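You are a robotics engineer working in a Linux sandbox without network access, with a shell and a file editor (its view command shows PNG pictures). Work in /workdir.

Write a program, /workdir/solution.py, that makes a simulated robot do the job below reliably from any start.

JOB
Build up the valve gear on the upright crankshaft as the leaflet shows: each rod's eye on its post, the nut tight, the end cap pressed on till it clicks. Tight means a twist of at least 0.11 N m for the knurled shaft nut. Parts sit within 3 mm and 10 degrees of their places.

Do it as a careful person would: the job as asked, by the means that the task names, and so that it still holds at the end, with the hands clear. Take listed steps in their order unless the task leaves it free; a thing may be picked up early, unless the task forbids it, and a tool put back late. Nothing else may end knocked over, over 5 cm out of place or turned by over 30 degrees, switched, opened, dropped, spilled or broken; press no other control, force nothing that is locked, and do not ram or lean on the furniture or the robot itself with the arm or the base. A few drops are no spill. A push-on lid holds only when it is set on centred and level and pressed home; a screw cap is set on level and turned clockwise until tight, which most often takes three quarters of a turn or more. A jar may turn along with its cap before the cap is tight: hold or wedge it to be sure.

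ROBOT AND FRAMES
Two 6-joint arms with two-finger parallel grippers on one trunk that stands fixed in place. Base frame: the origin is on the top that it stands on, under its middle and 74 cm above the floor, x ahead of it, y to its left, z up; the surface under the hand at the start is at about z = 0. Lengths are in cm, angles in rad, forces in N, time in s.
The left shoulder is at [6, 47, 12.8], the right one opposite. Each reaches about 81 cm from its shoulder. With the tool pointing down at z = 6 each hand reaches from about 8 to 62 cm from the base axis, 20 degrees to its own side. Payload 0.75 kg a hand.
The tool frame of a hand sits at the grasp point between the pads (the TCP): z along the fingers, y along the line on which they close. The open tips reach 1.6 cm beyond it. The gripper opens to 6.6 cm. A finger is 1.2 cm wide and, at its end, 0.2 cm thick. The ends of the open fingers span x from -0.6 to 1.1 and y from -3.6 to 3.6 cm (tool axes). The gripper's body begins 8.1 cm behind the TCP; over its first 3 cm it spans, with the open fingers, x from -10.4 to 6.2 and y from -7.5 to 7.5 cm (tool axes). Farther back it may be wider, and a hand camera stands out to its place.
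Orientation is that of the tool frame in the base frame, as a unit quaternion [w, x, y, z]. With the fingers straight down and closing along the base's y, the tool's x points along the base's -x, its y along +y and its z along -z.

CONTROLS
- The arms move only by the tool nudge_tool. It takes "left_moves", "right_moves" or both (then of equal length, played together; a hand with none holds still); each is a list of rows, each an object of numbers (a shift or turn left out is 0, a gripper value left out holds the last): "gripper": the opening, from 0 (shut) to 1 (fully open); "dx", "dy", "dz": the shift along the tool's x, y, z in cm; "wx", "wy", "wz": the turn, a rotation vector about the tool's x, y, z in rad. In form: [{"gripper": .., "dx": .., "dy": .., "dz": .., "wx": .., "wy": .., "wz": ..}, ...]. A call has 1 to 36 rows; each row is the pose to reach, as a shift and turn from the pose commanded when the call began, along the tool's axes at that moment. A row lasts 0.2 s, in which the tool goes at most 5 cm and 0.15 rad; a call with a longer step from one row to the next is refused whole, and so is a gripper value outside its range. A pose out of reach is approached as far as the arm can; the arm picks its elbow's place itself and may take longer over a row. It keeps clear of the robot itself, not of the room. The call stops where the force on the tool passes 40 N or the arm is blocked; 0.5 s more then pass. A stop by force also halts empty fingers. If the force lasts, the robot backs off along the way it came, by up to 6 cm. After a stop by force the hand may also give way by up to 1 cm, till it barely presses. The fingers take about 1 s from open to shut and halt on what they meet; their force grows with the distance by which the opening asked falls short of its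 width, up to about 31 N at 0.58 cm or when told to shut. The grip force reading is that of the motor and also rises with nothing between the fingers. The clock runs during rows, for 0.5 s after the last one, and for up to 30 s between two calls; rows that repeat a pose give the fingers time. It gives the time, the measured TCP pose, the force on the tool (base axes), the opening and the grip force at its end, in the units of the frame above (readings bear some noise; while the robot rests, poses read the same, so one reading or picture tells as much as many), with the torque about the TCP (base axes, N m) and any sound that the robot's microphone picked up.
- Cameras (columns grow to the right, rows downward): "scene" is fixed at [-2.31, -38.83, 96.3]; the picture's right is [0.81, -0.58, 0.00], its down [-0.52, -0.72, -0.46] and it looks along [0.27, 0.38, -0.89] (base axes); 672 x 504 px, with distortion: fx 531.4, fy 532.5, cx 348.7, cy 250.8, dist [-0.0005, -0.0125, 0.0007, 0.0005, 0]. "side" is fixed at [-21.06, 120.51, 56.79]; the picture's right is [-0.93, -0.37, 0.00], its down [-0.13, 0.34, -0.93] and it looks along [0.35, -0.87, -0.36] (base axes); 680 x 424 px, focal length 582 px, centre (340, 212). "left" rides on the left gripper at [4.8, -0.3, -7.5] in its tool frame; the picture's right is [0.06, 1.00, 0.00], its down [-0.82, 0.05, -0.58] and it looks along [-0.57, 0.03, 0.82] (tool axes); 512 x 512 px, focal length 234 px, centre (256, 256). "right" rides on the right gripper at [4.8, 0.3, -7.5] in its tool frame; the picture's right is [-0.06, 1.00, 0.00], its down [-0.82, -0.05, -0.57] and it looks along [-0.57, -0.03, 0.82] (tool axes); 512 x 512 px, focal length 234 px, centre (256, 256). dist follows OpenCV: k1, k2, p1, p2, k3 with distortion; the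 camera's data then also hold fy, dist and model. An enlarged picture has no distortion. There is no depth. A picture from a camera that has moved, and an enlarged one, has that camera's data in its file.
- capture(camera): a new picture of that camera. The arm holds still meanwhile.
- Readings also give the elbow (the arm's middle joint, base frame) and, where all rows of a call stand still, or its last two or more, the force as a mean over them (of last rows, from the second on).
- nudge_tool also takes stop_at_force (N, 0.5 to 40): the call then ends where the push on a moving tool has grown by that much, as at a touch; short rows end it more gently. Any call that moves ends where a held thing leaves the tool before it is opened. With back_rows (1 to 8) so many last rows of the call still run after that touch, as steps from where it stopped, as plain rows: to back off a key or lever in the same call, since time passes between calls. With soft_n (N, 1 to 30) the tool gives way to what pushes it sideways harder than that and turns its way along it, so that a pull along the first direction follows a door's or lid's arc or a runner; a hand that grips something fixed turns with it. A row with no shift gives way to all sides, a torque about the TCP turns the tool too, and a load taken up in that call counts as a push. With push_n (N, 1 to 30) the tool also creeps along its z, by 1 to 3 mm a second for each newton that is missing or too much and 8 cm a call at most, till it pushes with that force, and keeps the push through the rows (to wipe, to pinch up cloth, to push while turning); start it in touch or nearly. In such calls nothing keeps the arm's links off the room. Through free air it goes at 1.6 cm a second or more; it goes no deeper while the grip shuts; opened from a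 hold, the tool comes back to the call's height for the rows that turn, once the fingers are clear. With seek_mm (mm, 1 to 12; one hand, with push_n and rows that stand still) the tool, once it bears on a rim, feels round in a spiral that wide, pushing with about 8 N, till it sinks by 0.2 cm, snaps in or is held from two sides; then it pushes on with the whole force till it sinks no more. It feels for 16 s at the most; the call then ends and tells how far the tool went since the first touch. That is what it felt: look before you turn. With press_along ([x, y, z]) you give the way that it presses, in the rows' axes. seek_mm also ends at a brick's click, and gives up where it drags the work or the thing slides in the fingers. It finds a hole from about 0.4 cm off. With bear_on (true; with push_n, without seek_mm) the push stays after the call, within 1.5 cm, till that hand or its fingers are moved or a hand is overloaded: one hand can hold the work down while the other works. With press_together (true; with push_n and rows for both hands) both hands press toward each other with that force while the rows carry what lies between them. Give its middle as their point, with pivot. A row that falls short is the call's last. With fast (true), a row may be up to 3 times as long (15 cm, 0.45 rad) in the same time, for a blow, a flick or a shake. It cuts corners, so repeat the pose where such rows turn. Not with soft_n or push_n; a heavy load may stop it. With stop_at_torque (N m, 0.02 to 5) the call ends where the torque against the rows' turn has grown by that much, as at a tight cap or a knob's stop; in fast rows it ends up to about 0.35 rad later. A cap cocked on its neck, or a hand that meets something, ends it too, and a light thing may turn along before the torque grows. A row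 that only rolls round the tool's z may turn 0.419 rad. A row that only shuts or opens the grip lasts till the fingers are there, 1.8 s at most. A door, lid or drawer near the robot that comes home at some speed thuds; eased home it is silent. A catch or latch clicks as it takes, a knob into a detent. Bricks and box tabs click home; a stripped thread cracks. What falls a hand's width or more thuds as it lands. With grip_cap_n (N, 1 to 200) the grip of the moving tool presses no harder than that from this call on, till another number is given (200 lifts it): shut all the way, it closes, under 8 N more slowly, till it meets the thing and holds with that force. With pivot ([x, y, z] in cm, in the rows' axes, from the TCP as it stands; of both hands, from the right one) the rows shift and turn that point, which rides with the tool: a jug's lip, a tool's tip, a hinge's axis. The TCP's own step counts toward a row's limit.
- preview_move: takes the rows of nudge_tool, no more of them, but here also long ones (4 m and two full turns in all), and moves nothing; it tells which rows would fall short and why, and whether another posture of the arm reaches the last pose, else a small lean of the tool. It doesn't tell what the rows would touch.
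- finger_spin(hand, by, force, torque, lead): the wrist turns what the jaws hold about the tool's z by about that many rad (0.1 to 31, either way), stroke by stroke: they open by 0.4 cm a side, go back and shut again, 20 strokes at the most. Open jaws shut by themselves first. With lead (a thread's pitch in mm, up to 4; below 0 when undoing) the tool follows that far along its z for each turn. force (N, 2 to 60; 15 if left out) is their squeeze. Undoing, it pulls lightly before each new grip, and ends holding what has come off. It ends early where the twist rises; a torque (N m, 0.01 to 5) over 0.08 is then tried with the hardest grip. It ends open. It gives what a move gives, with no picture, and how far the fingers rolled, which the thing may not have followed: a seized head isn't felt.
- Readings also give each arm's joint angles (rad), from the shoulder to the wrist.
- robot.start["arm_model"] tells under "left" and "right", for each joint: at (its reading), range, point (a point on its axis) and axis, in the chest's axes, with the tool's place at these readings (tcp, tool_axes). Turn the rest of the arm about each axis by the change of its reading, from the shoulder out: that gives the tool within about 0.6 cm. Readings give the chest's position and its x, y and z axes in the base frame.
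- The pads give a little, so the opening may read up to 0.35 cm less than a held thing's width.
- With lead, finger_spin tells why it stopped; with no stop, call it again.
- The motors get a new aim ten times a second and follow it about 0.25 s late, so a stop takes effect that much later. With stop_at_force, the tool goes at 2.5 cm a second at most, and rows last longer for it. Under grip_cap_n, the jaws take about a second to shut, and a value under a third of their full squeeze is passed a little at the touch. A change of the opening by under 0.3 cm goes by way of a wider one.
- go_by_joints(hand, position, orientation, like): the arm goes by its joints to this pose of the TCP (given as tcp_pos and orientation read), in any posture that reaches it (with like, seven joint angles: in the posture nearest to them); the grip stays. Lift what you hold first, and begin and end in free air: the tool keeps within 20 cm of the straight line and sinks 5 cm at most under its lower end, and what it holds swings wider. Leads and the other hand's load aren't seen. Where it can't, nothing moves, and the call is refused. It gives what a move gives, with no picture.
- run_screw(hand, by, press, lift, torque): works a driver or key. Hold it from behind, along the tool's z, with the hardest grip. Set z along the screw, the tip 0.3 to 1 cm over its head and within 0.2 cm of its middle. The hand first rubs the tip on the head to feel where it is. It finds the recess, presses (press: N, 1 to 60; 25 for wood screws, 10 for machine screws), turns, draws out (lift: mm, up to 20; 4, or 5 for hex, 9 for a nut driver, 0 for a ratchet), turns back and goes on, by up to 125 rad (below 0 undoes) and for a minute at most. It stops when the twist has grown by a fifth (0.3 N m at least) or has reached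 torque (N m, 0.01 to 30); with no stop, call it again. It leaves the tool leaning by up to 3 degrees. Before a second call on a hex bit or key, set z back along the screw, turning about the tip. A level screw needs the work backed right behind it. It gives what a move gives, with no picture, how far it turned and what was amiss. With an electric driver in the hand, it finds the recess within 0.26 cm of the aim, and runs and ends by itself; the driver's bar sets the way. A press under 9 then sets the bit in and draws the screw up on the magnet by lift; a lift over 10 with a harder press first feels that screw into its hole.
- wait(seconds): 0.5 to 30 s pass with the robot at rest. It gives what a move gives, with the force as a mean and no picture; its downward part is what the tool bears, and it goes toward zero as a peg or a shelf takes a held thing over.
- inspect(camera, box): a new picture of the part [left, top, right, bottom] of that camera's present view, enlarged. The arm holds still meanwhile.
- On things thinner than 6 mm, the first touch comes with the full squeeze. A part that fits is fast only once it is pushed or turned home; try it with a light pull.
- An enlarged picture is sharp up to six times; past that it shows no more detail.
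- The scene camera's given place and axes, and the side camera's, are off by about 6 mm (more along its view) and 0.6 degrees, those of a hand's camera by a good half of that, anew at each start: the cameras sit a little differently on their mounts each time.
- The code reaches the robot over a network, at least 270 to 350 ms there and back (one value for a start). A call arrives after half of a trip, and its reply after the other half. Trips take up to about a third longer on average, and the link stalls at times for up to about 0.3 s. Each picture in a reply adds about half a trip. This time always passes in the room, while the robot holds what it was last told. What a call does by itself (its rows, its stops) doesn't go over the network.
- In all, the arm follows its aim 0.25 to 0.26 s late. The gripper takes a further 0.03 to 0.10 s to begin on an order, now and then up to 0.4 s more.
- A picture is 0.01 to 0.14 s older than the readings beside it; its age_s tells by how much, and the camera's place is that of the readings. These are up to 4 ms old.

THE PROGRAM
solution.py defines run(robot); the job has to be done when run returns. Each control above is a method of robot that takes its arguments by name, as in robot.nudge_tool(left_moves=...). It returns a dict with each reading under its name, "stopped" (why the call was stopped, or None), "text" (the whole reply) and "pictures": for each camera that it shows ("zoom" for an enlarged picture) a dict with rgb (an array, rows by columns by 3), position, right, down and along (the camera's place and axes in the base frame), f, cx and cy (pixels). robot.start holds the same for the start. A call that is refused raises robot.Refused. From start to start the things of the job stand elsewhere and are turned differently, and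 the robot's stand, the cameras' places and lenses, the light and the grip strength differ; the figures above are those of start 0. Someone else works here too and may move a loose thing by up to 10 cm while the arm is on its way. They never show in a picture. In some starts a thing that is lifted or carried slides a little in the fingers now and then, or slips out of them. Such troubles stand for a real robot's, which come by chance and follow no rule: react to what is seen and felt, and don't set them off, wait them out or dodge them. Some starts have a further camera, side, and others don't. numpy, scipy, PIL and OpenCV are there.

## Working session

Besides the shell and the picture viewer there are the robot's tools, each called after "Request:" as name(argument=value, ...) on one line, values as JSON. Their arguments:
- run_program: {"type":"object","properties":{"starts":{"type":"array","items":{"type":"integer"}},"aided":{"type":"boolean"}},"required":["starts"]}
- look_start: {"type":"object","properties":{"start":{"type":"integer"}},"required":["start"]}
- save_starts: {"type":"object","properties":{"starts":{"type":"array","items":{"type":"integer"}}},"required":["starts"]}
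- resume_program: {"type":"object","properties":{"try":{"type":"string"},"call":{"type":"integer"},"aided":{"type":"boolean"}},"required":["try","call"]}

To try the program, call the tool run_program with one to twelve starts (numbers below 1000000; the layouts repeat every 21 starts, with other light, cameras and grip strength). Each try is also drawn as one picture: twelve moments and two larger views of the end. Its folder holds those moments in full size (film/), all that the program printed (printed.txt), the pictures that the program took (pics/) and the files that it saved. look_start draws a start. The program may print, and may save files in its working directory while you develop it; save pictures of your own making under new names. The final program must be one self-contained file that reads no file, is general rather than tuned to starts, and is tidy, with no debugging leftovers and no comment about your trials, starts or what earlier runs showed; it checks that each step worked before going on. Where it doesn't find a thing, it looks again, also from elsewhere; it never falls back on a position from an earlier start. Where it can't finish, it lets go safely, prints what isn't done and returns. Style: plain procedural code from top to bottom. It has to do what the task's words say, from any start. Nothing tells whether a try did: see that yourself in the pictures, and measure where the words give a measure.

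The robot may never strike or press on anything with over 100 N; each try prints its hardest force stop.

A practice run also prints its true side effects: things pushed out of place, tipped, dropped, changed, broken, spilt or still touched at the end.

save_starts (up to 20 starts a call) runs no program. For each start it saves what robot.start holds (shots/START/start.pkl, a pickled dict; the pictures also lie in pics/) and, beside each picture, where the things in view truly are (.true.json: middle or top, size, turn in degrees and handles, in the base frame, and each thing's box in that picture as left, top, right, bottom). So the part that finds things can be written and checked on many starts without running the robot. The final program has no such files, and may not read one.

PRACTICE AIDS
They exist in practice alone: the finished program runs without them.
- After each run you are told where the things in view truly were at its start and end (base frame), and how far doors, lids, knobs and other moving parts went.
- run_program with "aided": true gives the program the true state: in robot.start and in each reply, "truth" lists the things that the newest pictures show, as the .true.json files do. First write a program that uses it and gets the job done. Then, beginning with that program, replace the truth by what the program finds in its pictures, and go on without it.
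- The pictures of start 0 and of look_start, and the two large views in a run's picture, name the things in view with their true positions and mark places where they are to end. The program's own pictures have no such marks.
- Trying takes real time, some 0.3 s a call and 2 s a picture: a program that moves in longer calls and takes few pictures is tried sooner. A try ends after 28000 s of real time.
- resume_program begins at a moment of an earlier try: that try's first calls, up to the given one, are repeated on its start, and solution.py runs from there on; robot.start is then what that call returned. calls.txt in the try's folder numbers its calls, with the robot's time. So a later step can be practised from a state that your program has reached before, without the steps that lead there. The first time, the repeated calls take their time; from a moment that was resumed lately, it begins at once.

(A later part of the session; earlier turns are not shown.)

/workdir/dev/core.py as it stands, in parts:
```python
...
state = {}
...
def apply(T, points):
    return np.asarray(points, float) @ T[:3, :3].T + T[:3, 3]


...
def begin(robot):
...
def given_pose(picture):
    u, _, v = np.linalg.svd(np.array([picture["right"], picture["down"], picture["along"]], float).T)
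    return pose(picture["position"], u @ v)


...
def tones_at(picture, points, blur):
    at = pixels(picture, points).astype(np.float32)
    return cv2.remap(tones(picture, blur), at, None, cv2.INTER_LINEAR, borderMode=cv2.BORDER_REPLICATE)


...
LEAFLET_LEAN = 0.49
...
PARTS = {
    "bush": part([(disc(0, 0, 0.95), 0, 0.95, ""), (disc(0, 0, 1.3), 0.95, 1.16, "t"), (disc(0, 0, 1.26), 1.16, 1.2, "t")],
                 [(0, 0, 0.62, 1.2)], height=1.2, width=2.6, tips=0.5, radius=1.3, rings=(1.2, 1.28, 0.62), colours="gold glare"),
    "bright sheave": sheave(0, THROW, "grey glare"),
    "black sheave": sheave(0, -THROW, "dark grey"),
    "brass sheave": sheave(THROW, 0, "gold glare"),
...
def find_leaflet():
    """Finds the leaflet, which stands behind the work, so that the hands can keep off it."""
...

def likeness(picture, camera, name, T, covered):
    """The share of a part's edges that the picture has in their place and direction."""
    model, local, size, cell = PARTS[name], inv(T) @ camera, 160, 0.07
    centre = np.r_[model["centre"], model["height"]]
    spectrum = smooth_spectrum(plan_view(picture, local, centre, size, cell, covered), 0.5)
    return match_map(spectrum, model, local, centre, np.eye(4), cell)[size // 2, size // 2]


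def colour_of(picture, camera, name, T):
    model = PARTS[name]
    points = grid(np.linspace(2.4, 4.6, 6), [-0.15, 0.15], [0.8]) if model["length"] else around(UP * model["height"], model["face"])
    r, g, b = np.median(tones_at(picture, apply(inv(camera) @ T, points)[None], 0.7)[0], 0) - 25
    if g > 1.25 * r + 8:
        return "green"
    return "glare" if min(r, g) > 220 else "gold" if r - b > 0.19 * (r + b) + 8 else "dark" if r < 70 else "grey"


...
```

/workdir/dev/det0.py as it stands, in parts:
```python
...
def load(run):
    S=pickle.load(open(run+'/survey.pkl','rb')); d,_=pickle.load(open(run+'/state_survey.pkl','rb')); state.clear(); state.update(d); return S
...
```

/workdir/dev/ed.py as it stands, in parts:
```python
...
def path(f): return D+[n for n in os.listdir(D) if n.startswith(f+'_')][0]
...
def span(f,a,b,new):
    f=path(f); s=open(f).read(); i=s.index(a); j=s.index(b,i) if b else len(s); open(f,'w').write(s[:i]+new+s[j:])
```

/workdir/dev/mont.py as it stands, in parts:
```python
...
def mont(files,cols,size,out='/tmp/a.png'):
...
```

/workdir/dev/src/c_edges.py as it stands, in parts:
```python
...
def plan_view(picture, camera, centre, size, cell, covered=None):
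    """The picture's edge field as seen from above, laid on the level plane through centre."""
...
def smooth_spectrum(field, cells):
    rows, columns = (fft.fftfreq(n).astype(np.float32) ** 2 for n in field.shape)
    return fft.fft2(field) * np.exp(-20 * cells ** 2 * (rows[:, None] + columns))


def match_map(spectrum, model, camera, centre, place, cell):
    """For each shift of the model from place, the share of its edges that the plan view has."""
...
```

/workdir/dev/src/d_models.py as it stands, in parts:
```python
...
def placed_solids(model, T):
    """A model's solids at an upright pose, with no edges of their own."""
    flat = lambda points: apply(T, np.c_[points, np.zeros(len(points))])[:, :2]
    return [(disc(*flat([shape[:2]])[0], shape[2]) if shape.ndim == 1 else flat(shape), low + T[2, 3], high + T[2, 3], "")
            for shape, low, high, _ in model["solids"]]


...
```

```bash
cd /workdir; cat solution.py dev/aided.py dev/dev_tools.py dev/harness.py dev/det3.py dev/det0.py dev/ed.py dev/mont.py dev/build.py; ls runs
```

```text
import sys,os; sys.path.insert(0,'/workdir/dev')
import core, harness
from core import *
from aided import *
def short():
    return ' | '.join(l for l in state['reply']['text'].split('\n') if not l.startswith(('left_','right_','chest','time')) and 'joints allow' not in l)
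def tr(name):
    state['robot'].capture(camera=H[0]); return [(t['centre'],t['yaw'],t['tilt'],t['foot_top_z'][0]) for t in state['robot'].latest['truth'] if kind(t)==name]
H=[None]
def main(robot):
    s=os.getcwd().split('_')[-1]
    h=H[0]=restore(robot,f'/workdir/runs/014_{s}/state_on11.pkl')['hand']
    seat=state['stand']@STEPS[11][1]; z=held_pose(h)[2,3]; print('start z',z)
    def show(tag,name=None): print(tag,(held_pose(h)-at_height(seat,0))[:3,3],'w',state[h]['width'],'F',state['reply'][h+'_ft_force'],'tw %.3f'%twist(h),short(),tr(name) if name else '')
    held=pose((0,0,state[h]['held'][2,3]),np.diag([1.,-1,-1]))
    total=0
    for k in range(12):
        grip(h,0,grip_cap_n=14); show('shut')
        carry(h,shifted(held_pose(h),-UP*0.1),0.3,free=False); show('down')
        total+=roll(h,2.9,0.3); show('half')
        tight=twist(h)>0.14
        if not tight and abs(state[h]['aim'][5])<2.8: total+=roll(h,2.9,0.3)
        show('end %.1f'%total,'nut')
        if twist(h)>0.14: break
        grip(h,3.3); state[h]['held']=held; roll(h,-6); show('back')
        T=held_pose(h); home_in(h,upright(*seat[:2,3],z-total*0.125/6.283,heading(T)),held,0.07,0.15,1); show('homed')
    grip(h,3.3); roll(h,-1.5); T=held_pose(h); home_in(h,upright(*seat[:2,3],z-total*0.125/6.283,heading(T)),held,0.07,0.15,1)
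    grip(h,0,grip_cap_n=200); show('hard','nut')
    for k in range(25):
        roll(h,0.015 if k<6 else 0.03); show('inc lag %.3f'%(state[h]['q']-state[h]['aim'])[5],'nut' if k%3==2 else None)
        if twist(h)>0.33: break
    show('tight','nut'); open_fingers(h); look_at_seat(h,'nut',seat); withdraw(h); save('done11')
    h=H[0]=fetch(12); save('held12',hand=h); seat=bring_over_stud(h,12); save('over12',hand=h)
    goal=at_height(seat,STUD_TOP); carry(h,shifted(goal,UP*0.5)); peck(h,goal,0.5,0.06); z=held_pose(h)[2,3]
    for k in range(16):
        show('cap','cap'); 
        if 'click' in short() or state['reply'][h+'_ft_force'][2]>28: break
        z-=0.3; carry(h,at_height(seat,z),0.3,free=False)
    open_fingers(h); look_at_seat(h,'cap',seat); show('open','cap'); withdraw(h); print({k:v for k,v in state['reply'].items() if not k.startswith(('left','right','text','pictures','truth'))})
def run(robot): harness.wrap(main,robot)
"""Development only: stands in for the detection with the truth, and collects survey pictures."""
import core, pickle, numpy as np
from core import *
from dev_tools import *
def kind(t):
    for n,k in TRUE.items():
        if k in t['name'] and 'size' in t and t['size'][0]<11 and 'tray' not in t['name']: return n
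def all_truth():
    r=state['robot'].capture(camera='scene'); return r['truth']
def collect():
    shots=[]; seen={}
    for y in (-33.5,-15.5,2.5,20.5,38.5):
        for x in ((15,33,51) if int(y+33.5)%36==0 else (51,33,15)):
            v=overlook(np.array([x,y,0.5]),14)
            if v is None: print('no view',x,y); continue
            h,p=v; tr=state['robot'].latest['truth']
            shots.append(dict(hand=h,pic={k:a for k,a in p.items() if isinstance(k,str)},cam=camera_pose(h),target=(x,y),errors=state[h]['errors'],width=state[h]['width'],truth=tr,stand=state['stand']))
            for t in tr: seen[(t['name'],tuple(t['centre']))]=t
    pickle.dump(shots,open('survey.pkl','wb'))
    state['loose']=[dict(name=kind(t),pose=true_pose(kind(t),t)) for t in seen.values() if kind(t)]
    print('loose',len(state['loose']))
def find(name):
    items=[i for i in state['loose'] if i['name']==name]
    if not items:
        v=overlook(state.get('lost',state['stand'][:3,3])*[1,1,0],14); tr=state['robot'].latest['truth']+all_truth()
        print('REFIND',[(t['name'],t['centre'],t['tilt']) for t in tr if kind(t)==name])
        tr=[t for t in tr if kind(t)==name and t['centre'][2]<3]
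        if not tr: raise Trouble('no '+name)
        items=[dict(name=name,pose=true_pose(name,tr[0]))]; state['loose']+=items
    return items[0]
core.find=find
def recover():
    for h in HANDS:
        T=tool_pose(h); name=state[h]['holds']
        if name and state[h]['width']<PARTS[name]['width']-0.6 or name and 'left the' in str(state['reply']['stopped']):
            state['lost']=T[:3,3]; state['robot'].wait(seconds=1.5); print('SLIP',name,T[:3,3],[(t['centre'],t['tilt']) for t in all_truth() if kind(t)==name]); state[h]['holds']=None
        elif name: raise Trouble('still holding')
        if T[2,3]<22:
            grip(h,min(6.6,max(state[h]['width'],2)+1)); near=norm((T-state['stand'])[:2,3])<6
            if near and T[2,3]>8: withdraw(h)
            else: slide(h,shifted(T,UP*4))
def steps(lo,hi):
    for index in range(lo,hi):
        for attempt in range(4):
            try:
                h=fetch(index); save('held%d'%index,hand=h); slip_on(h,index); print('DONE',index,truth(STEPS[index][0])); save('done%d'%index); break
            except Trouble as e:
                print('TROUBLE',e,'|',state['reply']['text'][:200].replace('\n',' ')); recover()
        else: raise Trouble('gave up')
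def setup(robot):
    begin(robot); find_stand(); find_leaflet(); S=state['stand'][:3,3]
    main='left' if S[1]>0 else 'right'; other='right' if main=='left' else 'left'
    calibrate(main,6); calibrate(other,5); find_leaflet(); print('stand',state['stand'][:3,3],heading(state['stand']))
"""Development only: notes, overlays, checkpoints."""
import core, pickle, os, numpy as np, cv2, harness
from core import *
import dv
def note(kind,name,picture,T,score,extra='',model=None,covered=None):
    n=state['robot'].n-1
    print(kind,name,'%.2f'%score,extra)
    os.makedirs('notes',exist_ok=True)
    cv2.imwrite(f'notes/{n:04d}_{kind}.jpg',dv.label(dv.draw(picture,model or PARTS[name],T,0.08 if model is None else 0.15,covered),f'{n} {kind} {name} {score:.2f}'))
core.note=note
def save(tag,**more):
    d={k:v for k,v in state.items() if k not in('robot','reply')}
    pickle.dump((d,more),open(f'state_{tag}.pkl','wb')); print('CHECKPOINT',tag,'call',state['robot'].n-1,'t',state['reply']['time'])
def restore(robot,path):
    d,more=pickle.load(open(path,'rb')); state.clear(); state.update(d); state['robot']=robot; take_readings(robot.start); return more
TRUE={'bush':'bush','bright sheave':'bright','black sheave':'black ecc','brass sheave':'brass','bronze rod':'strap','green rod':'green','collar':'collar','flywheel':'flywheel','coupling':'coupling','nut':'nut','cap':'end cap'}
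def true_pose(name,t):
    m=PARTS[name]; c=np.array([*t['centre'][:2],t['foot_top_z'][0]]); yaw=np.radians(t['yaw']+(0 if m['length'] else 90))
    mid=np.r_[(m['length']-1.15)/2,0,0] if m['length'] else np.r_[m['centre'],0]
    return upright(*c,yaw)@pose(-mid)
def truth(name=None):
    ts=state['reply'].get('truth') or []
    return [(t['name'][:12],t['centre'],t.get('yaw'),t.get('tilt')) for t in ts if name is None or TRUE[name] in t['name']]
def note_survey(hand,view,target,items):
    p,cam,cov=view; n=state['robot'].n-1; os.makedirs('notes',exist_ok=True); im=p['rgb'][:,:,::-1].copy()
    for it in items:
        im=dv.draw(p,PARTS[it['name']],inv(cam)@it['pose'],0.25,cov,im=im); u=pixels(p,apply(inv(cam),middle(it['name'],it['pose'])))
        cv2.putText(im,'%s %.2f'%(it['name'],it['score']),(int(u[0])-40,int(u[1])-22),0,.5,(255,0,255),1,cv2.LINE_AA)
    cv2.imwrite(f'notes/{n:04d}_survey.jpg',dv.label(im,f'{n} {hand} {target[:2].round()}'))
    with open('surveys.pkl','ab') as f: pickle.dump(dict(n=n,hand=hand,pic={k:a for k,a in p.items() if isinstance(k,str)},cam=cam,target=target,q=state[hand]['q'],width=state[hand]['width'],built=state['built'],truth=state['robot'].latest.get('truth')),f)
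core.note_survey=note_survey
"""Development only: wraps the robot, logs every call to log.pkl, sends prints to out.txt."""
import sys, pickle, time, traceback, numpy as np
class Spy:
    def __init__(s,robot):
        s._r=robot; s.Refused=robot.Refused; s.start=robot.start; s.log=[]; s.n=0
        s._f=open('log.pkl','wb'); s._put('start',{},robot.start)
    def _put(s,name,k,r):
        d={a:b for a,b in r.items() if a!='pictures'}
        d['pictures']={c:{a:b for a,b in p.items() if a!='rgb'} for c,p in r.get('pictures',{}).items()}
        pickle.dump((s.n,name,k,d),s._f); s._f.flush(); s.n+=1
    def __getattr__(s,name):
        f=getattr(s._r,name)
        def g(**k):
            r=f(**k); s._put(name,k,r); s.latest=r
            return r
        return g
class Stamp:
    def __init__(s,f,spy): s.f=f; s.spy=spy; s.nl=True
    def write(s,t):
        if s.nl and t.strip(): s.f.write(f'[{s.spy.n-1}] ')
        s.f.write(t); s.nl=t.endswith('\n'); s.f.flush()
    def flush(s): pass
def wrap(fn,robot):
    np.set_printoptions(precision=3,suppress=True,linewidth=200)
    spy=Spy(robot); so=sys.stdout; sys.stdout=Stamp(open('out.txt','w'),spy); t0=time.time(); c0=time.process_time()
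    try: fn(spy)
    except BaseException: print(traceback.format_exc()); so.write('CRASH '+traceback.format_exc()[-300:])
    finally: sys.stdout=so
    print('wall %.0f cpu %.0f'%(time.time()-t0,time.process_time()-c0))
def load(d):
    out=[]; f=open(d+'/log.pkl','rb')
    try:
        while True: out.append(pickle.load(f))
    except Exception: pass
    return out
def pics(d,want=None):
    import cv2,os,glob
    fs=sorted([f for f in glob.glob(d+'/pics/*.png') if not os.path.basename(f).startswith('000_')],key=lambda f:int(os.path.basename(f).split('_')[0]))
    out=[]; last=None; i=0
    for n,name,k,r in load(d):
        if 'left_tcp_pos' in r: last=r
        for c,p in r['pictures'].items():
            if n==0: f=f'{d}/pics/000_{c}.png'
            else:
                if i>=len(fs): break
                f=fs[i]; i+=1
            if want is not None and n not in want: continue
            if not os.path.exists(f): continue
            p=dict(p); p['rgb']=cv2.imread(f)[:,:,::-1].copy(); p['n']=n; p['cam']=k.get('camera',c); p['read']=last; p['truth']=r.get('truth'); p['zoom']=c=='zoom'; p['file']=f
            out.append(p)
    return out
import sys; sys.path.insert(0,'/workdir/dev')
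from det0 import *
for run in sys.argv[1:]:
    S=load(run); true=state['loose']; state['built']=0; got=[]; t0=time.time()
    for s in S:
        h=s['hand']; state[h]['width']=6.6; state[h]['holds']=None
        core.camera_pose=lambda hand,q=None: s['cam']
        for it in spot_parts(s['pic'],s['cam'],behind_work(h),np.r_[s['target'],0.5],14): got=with_part(got,it)
    out=[]
    for it in true:
        m=[g for g in got if norm((middle(g['name'],g['pose'])-middle(it['name'],it['pose']))[:2])<1.3]
        got=[g for g in got if all(g is not x for x in m)]
        out.append('%s:'%it['name'][:6]+','.join(('' if g['name']==it['name'] else 'WRONG '+g['name'])+'%.2f'%g['score']+('' if not PARTS[it['name']]['keyed'] or abs(wrap(heading(g['pose'])-heading(it['pose'])))<0.2 else '@') for g in m))
    print(run[5:],'%.0fs'%(time.time()-t0),' '.join(out),'| extra',[(g['name'],round(float(g['score']),2),g['pose'][:2,3].round()) for g in got])
import sys; sys.path.insert(0,'/workdir/dev')
from dv import *
import aided, core
from dev_tools import *
from scipy import ndimage
FAM={'bush':(1.28,0.62),'bright sheave':(1.4,),'bronze rod':(1.8,1.42),'green rod':(1.8,1.42),'collar':(1.1,0.62),'flywheel':(2.83,2.255),'coupling':(1.5,0.62),'nut':(1.11,0.43),'cap':(0.8,)}
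fam=lambda n:'bright sheave' if 'sheave' in n else n
def load(run):
    S=pickle.load(open(run+'/survey.pkl','rb')); d,_=pickle.load(open(run+'/state_survey.pkl','rb')); state.clear(); state.update(d); return S
def cover(s):
    cam=s['cam']; f=behind_fingers(s['hand'],6.6)
    f=behind(dict(solids=bare_stand()['solids'][1:]),inv(cam)@state['stand'],f)
    L=inv(state['leaflet'])@cam; n=np.array([np.cos(LEAFLET_LEAN),0,-np.sin(LEAFLET_LEAN)])
    def g(seen):
        p=apply(L,seen); e=L[:3,3]; t=(e@n)/((e-p)@n+1e-9); c=e+(p-e)*t[:,None]
        return f(seen)|((p@n>0)&(abs(c[:,1])<21)&(c[:,2]<26.5))
    return g
def detect(s):
    pic,cam,cov=s['pic'],s['cam'],cover(s); centre=np.r_[s['target'],1.4]; size,cell=384,0.1
    spec=smooth_spectrum(plan_view(pic,cam,centre,size,cell,cov),0.8); out=[]
    for name,radii in FAM.items():
        m=PARTS[name]
        sc=match_map(spec,dict(solids=[],marks=[(0,0,r,0) for r in radii]),cam,centre,pose(centre),cell)
        rows,cols=np.nonzero((sc==ndimage.maximum_filter(sc,15))&(sc>0.2))
        for r,c in sorted(zip(rows,cols),key=lambda rc:-sc[rc])[:5]:
            p=centre+np.array([c-size//2,r-size//2,0])*cell
            p=cam[:3,3]+(p-cam[:3,3])*(0.2+m['height']-cam[2,3])/(p[2]-cam[2,3])
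            rod=m['length']>0
            guess=upright(p[0],p[1],0.2)@pose(-np.r_[m['centre'],0]*(not rod))
            T,score=measure(pic,cam,name,guess,0.7,np.radians(np.arange(0,360,4 if rod else 20)),(0.3,0.3,0.2,0.01,0.01,0.1),cov,rod)
            a=len(crossings(pic,m,inv(cam)@T,3,0.1,0.7,None)[0]) if score>0 else 1
            c=crossings(pic,m,inv(cam)@T,3,0.1,0.7,cov); n=len(edges(m,apply(inv(T),cam[:3,3]),0.1)[0])
            out.append(dict(name=name,T=T,score=score,ring=sc[r,c] if False else sc[r,cols[list(rows).index(r)]],vis=0 if c is None else len(c[0])/n))
    return out
if __name__=='__main__':
    for run in sys.argv[1:]:
        S=load(run); t0=time.time(); R=[detect(s) for s in S]; print(run,time.time()-t0,sum(map(len,R)))
        pickle.dump(R,open(run+'/det0.pkl','wb'))
import os
D='/workdir/dev/src/'
def path(f): return D+[n for n in os.listdir(D) if n.startswith(f+'_')][0]
def sub(f,a,b,n=1):
    f=path(f); s=open(f).read(); assert s.count(a)==n,(f,a,s.count(a)); open(f,'w').write(s.replace(a,b))
def span(f,a,b,new):
    f=path(f); s=open(f).read(); i=s.index(a); j=s.index(b,i) if b else len(s); open(f,'w').write(s[:i]+new+s[j:])
import sys,cv2,glob,numpy as np,os
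def mont(files,cols,size,out='/tmp/a.png'):
    ims=[]
    for f in files:
        im=cv2.imread(f) if isinstance(f,str) else f
        h,w=im.shape[:2]; k=size/max(h,w)
        im=cv2.resize(im,(int(w*k),int(h*k)),interpolation=cv2.INTER_AREA if k<1 else cv2.INTER_CUBIC)
        if isinstance(f,str): cv2.putText(im,os.path.basename(f)[:-4],(3,14),0,.45,(255,0,255),1)
        ims.append(im)
    H=max(i.shape[0] for i in ims); W=max(i.shape[1] for i in ims)
    ims=[cv2.copyMakeBorder(i,0,H-i.shape[0],0,W-i.shape[1],0) for i in ims]
    while len(ims)%cols: ims.append(np.zeros_like(ims[0]))
    cv2.imwrite(out,np.vstack([np.hstack(ims[i:i+cols]) for i in range(0,len(ims),cols)]))
if __name__=='__main__':
    run,cols,size=sys.argv[1],int(sys.argv[2]),int(sys.argv[3])
    d=glob.glob(f'/workdir/runs/{int(run):03d}_*')[0]
    fs=[]
    for a in sys.argv[4:]:
        if '-' in a:
            lo,hi=map(int,a.split('-'))
        else: lo=hi=int(a)
        for i in range(lo,hi+1): fs+=sorted(glob.glob(f'{d}/pics/{i:03d}_*.png'))
    mont(fs,cols,size)
"""Joins the source pieces into dev/core.py."""
import glob,os
d=os.path.dirname(os.path.abspath(__file__))
open(d+'/core.py','w').write(''.join(open(f).read() for f in sorted(glob.glob(d+'/src/*.py'))).rstrip()+'\n')
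003_start1
004_start1
005_start1
006_start0
006_start1
006_start11
006_start6
007_start0
007_start10
007_start5
008_start0
008_start10
008_start5
009_start0
009_start10
009_start2
010_start0
011_start0
012_start0
012_start10
012_start12
012_start14
012_start18
012_start4
013_start18
014_start0
014_start10
015_start10
```

View /workdir/start0/pics/000_scene.png

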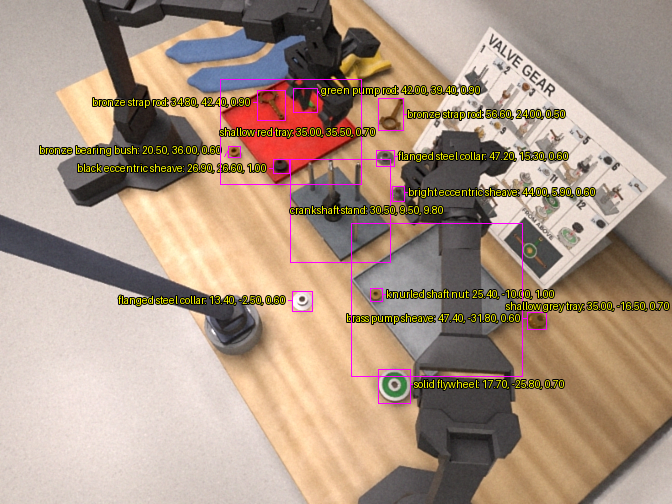

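```bash
cd /workdir; cat > /tmp/e.py <<'EOF'
import sys; sys.path.insert(0,'/workdir/dev')
from ed import *
span('g','def likeness(','def colour_of','''def likeness(picture, camera, name, T, covered):
    """How well the picture has both a part's outline and its inner marks, in their place and direction."""
    model, local, size, cell = PARTS[name], inv(T) @ camera, 160, 0.07
    centre = np.r_[model["centre"], model["height"]]
    spectrum = smooth_spectrum(plan_view(picture, local, centre, size, cell, covered), 0.5)
    halves = {**model, "marks": []}, {**model, "solids": placed_solids(model, np.eye(4))}
    shares = [match_map(spectrum, half, local, centre, np.eye(4), cell)[size // 2, size // 2] for half in halves]
    return np.sqrt(np.maximum(shares, 0).prod())


''')
EOF
python3 /tmp/e.py; python3 dev/build.py; (python3 dev/det3.py runs/012_start{0,4,10,12} > /tmp/o1 & python3 dev/det3.py runs/012_start{14,18} runs/014_start{0,10} >/tmp/o2; wait); cat /tmp/o1 /tmp/o2
```

```text
012_start0 23s bush:0.89 bright:0.77 bronze:0.65 black :0.85 bronze:0.83 collar:0.93 brass :0.74 green :0.76 collar:0.89 flywhe:1.15 coupli:0.82 nut:0.94 cap:0.74 | extra []
012_start4 23s bush:0.90 bright:0.86 bronze:0.86 black :0.67 bronze:0.84 collar:0.95 brass :0.76 green :0.79 collar:0.86 flywhe:1.14 coupli:0.84 nut:0.92 cap:0.72 | extra []
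012_start10 18s bush:0.91 bright:0.88 bronze:0.83 black :0.83 bronze:0.87 collar:0.89 brass :0.77@ green :0.81 collar:0.86 flywhe:0.89 coupli:0.84 nut:0.93 cap:0.70 | extra []
012_start12 17s bush:0.92 bright:0.73 bronze:0.88 black :0.81@ bronze:0.81 collar:0.91 brass :0.75 green :0.67 collar:0.85 flywhe:1.09 coupli:0.77 nut:0.83 cap:0.76 | extra []
012_start14 22s bush:0.91 bright:0.83 bronze:0.81 black :WRONG bright sheave0.68@ bronze:0.83 collar:0.96 brass :0.63 green :0.86 collar:0.90 flywhe:1.17 coupli:0.60@ nut:0.93 cap:0.72 | extra []
012_start18 22s bush:0.92 bright:0.70 bronze:0.66 black :0.74@ bronze:0.88 collar:0.91 brass :WRONG bright sheave0.80@ green :0.77 collar:0.92 flywhe:1.16 coupli:0.85 nut:0.94 cap:0.54 | extra []
014_start0 23s bush:0.90 bright:0.77 bronze:0.65 black :0.83 bronze:0.82 collar:0.92 brass :0.74 green :0.75 collar:0.89 flywhe:1.17 coupli:0.79 nut:0.95 cap:0.74 | extra []
014_start10 17s bush:0.90 bright:0.88 bronze:0.82 black :0.85 bronze:0.86 collar:0.87 brass :WRONG bright sheave0.77@ green :0.80 collar:0.86 flywhe:0.90 coupli:0.85 nut:0.94 cap:0.69 | extra []
```

```bash
cd /workdir; ls shots shots/1 shots/1/pics; cat > /tmp/lf.py <<'EOF'
import sys; sys.path.insert(0,'/workdir/dev')
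from core import *
import pickle, mont
class R: pass
ims=[]
for s in range(21):
    r=R(); r.start=pickle.load(open(f'/workdir/shots/{s}/start.pkl','rb')); begin(r); find_leaflet()
    p=r.start['pictures']['scene']; cam=given_pose(p)
    y,u=np.meshgrid(np.linspace(21,-21,420),np.linspace(29.7,0,297))
    P=np.stack([0.3+u*np.sin(LEAFLET_LEAN),y,0.3+u*np.cos(LEAFLET_LEAN)],-1)
    ims.append((tones_at(p,apply(inv(cam)@state['leaflet'],P),0.3)-25).clip(0,255).astype(np.uint8)[:,:,::-1].copy())
mont.mont(ims,5,400)
EOF
python3 /tmp/lf.py
```

```text
shots:
0
1
10
11
12
13
14
15
16
17
18
19
2
20
21
22
3
4
42
5
6
7
8
9

shots/1:
pics
start.pkl

shots/1/pics:
000_left.json
000_left.png
000_left.true.json
000_right.json
000_right.png
000_right.true.json
000_scene.json
000_scene.png
000_scene.true.json
000_side.json
000_side.png
000_side.true.json
```

View /tmp/a.png

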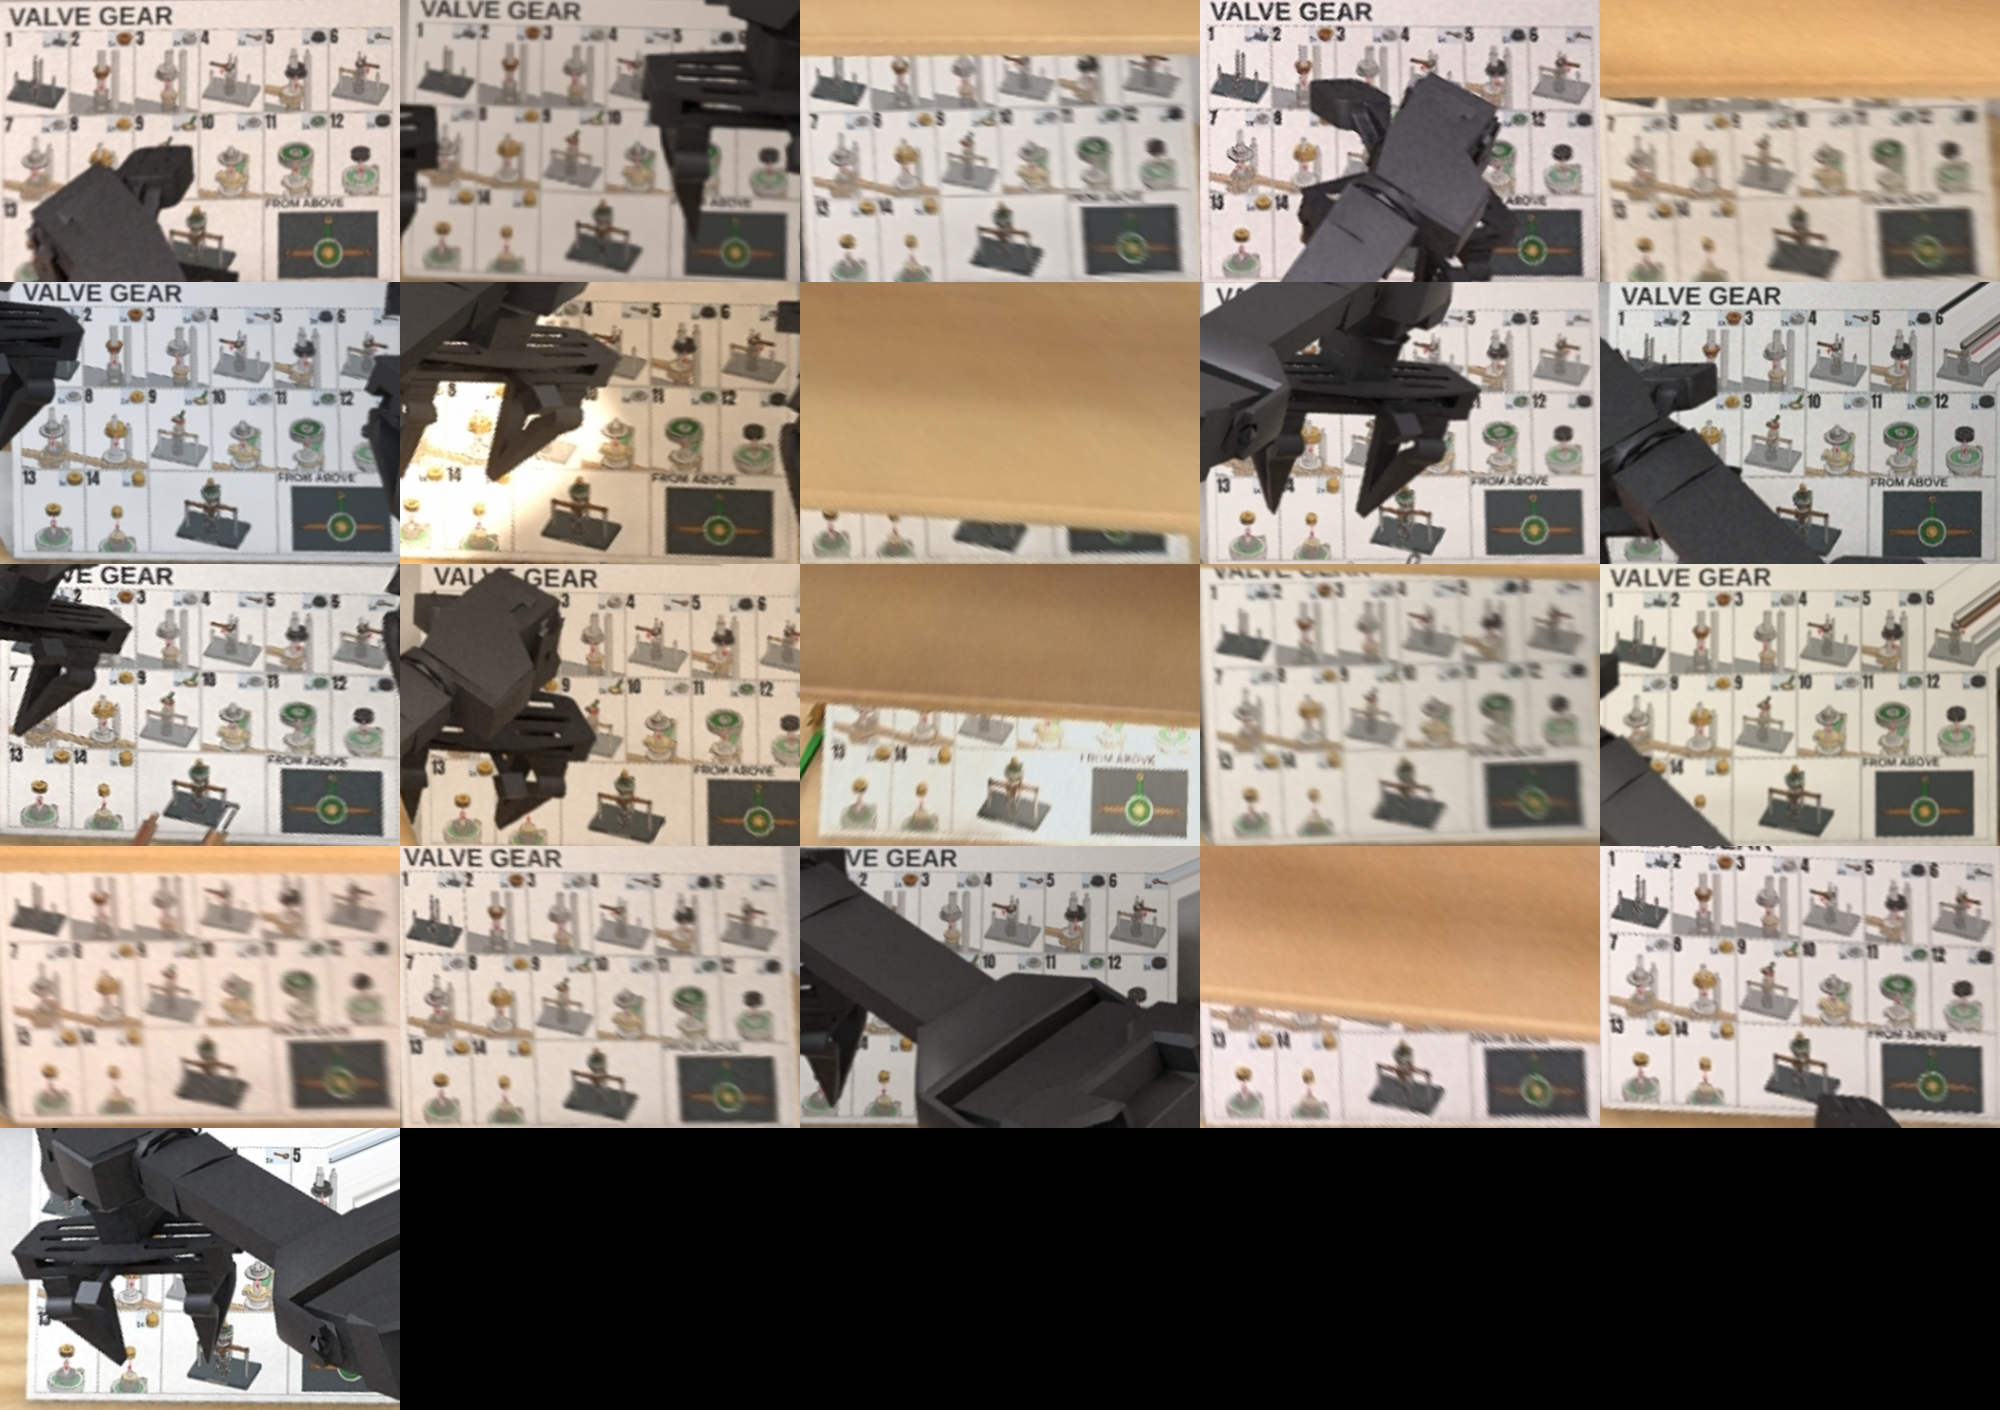

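```bash
cd /workdir; python3 - <<'EOF'
import sys; sys.path.insert(0,'/workdir/dev')
import mont,glob
fs=[f for s in (7,12,18,2) for f in sorted(glob.glob(f'shots/{s}/pics/000_s*.png'))]
print(fs); mont.mont(fs,3,600)
EOF
```

```text
['shots/7/pics/000_scene.png', 'shots/7/pics/000_side.png', 'shots/12/pics/000_scene.png', 'shots/12/pics/000_side.png', 'shots/18/pics/000_scene.png', 'shots/18/pics/000_side.png', 'shots/2/pics/000_scene.png', 'shots/2/pics/000_side.png']
```

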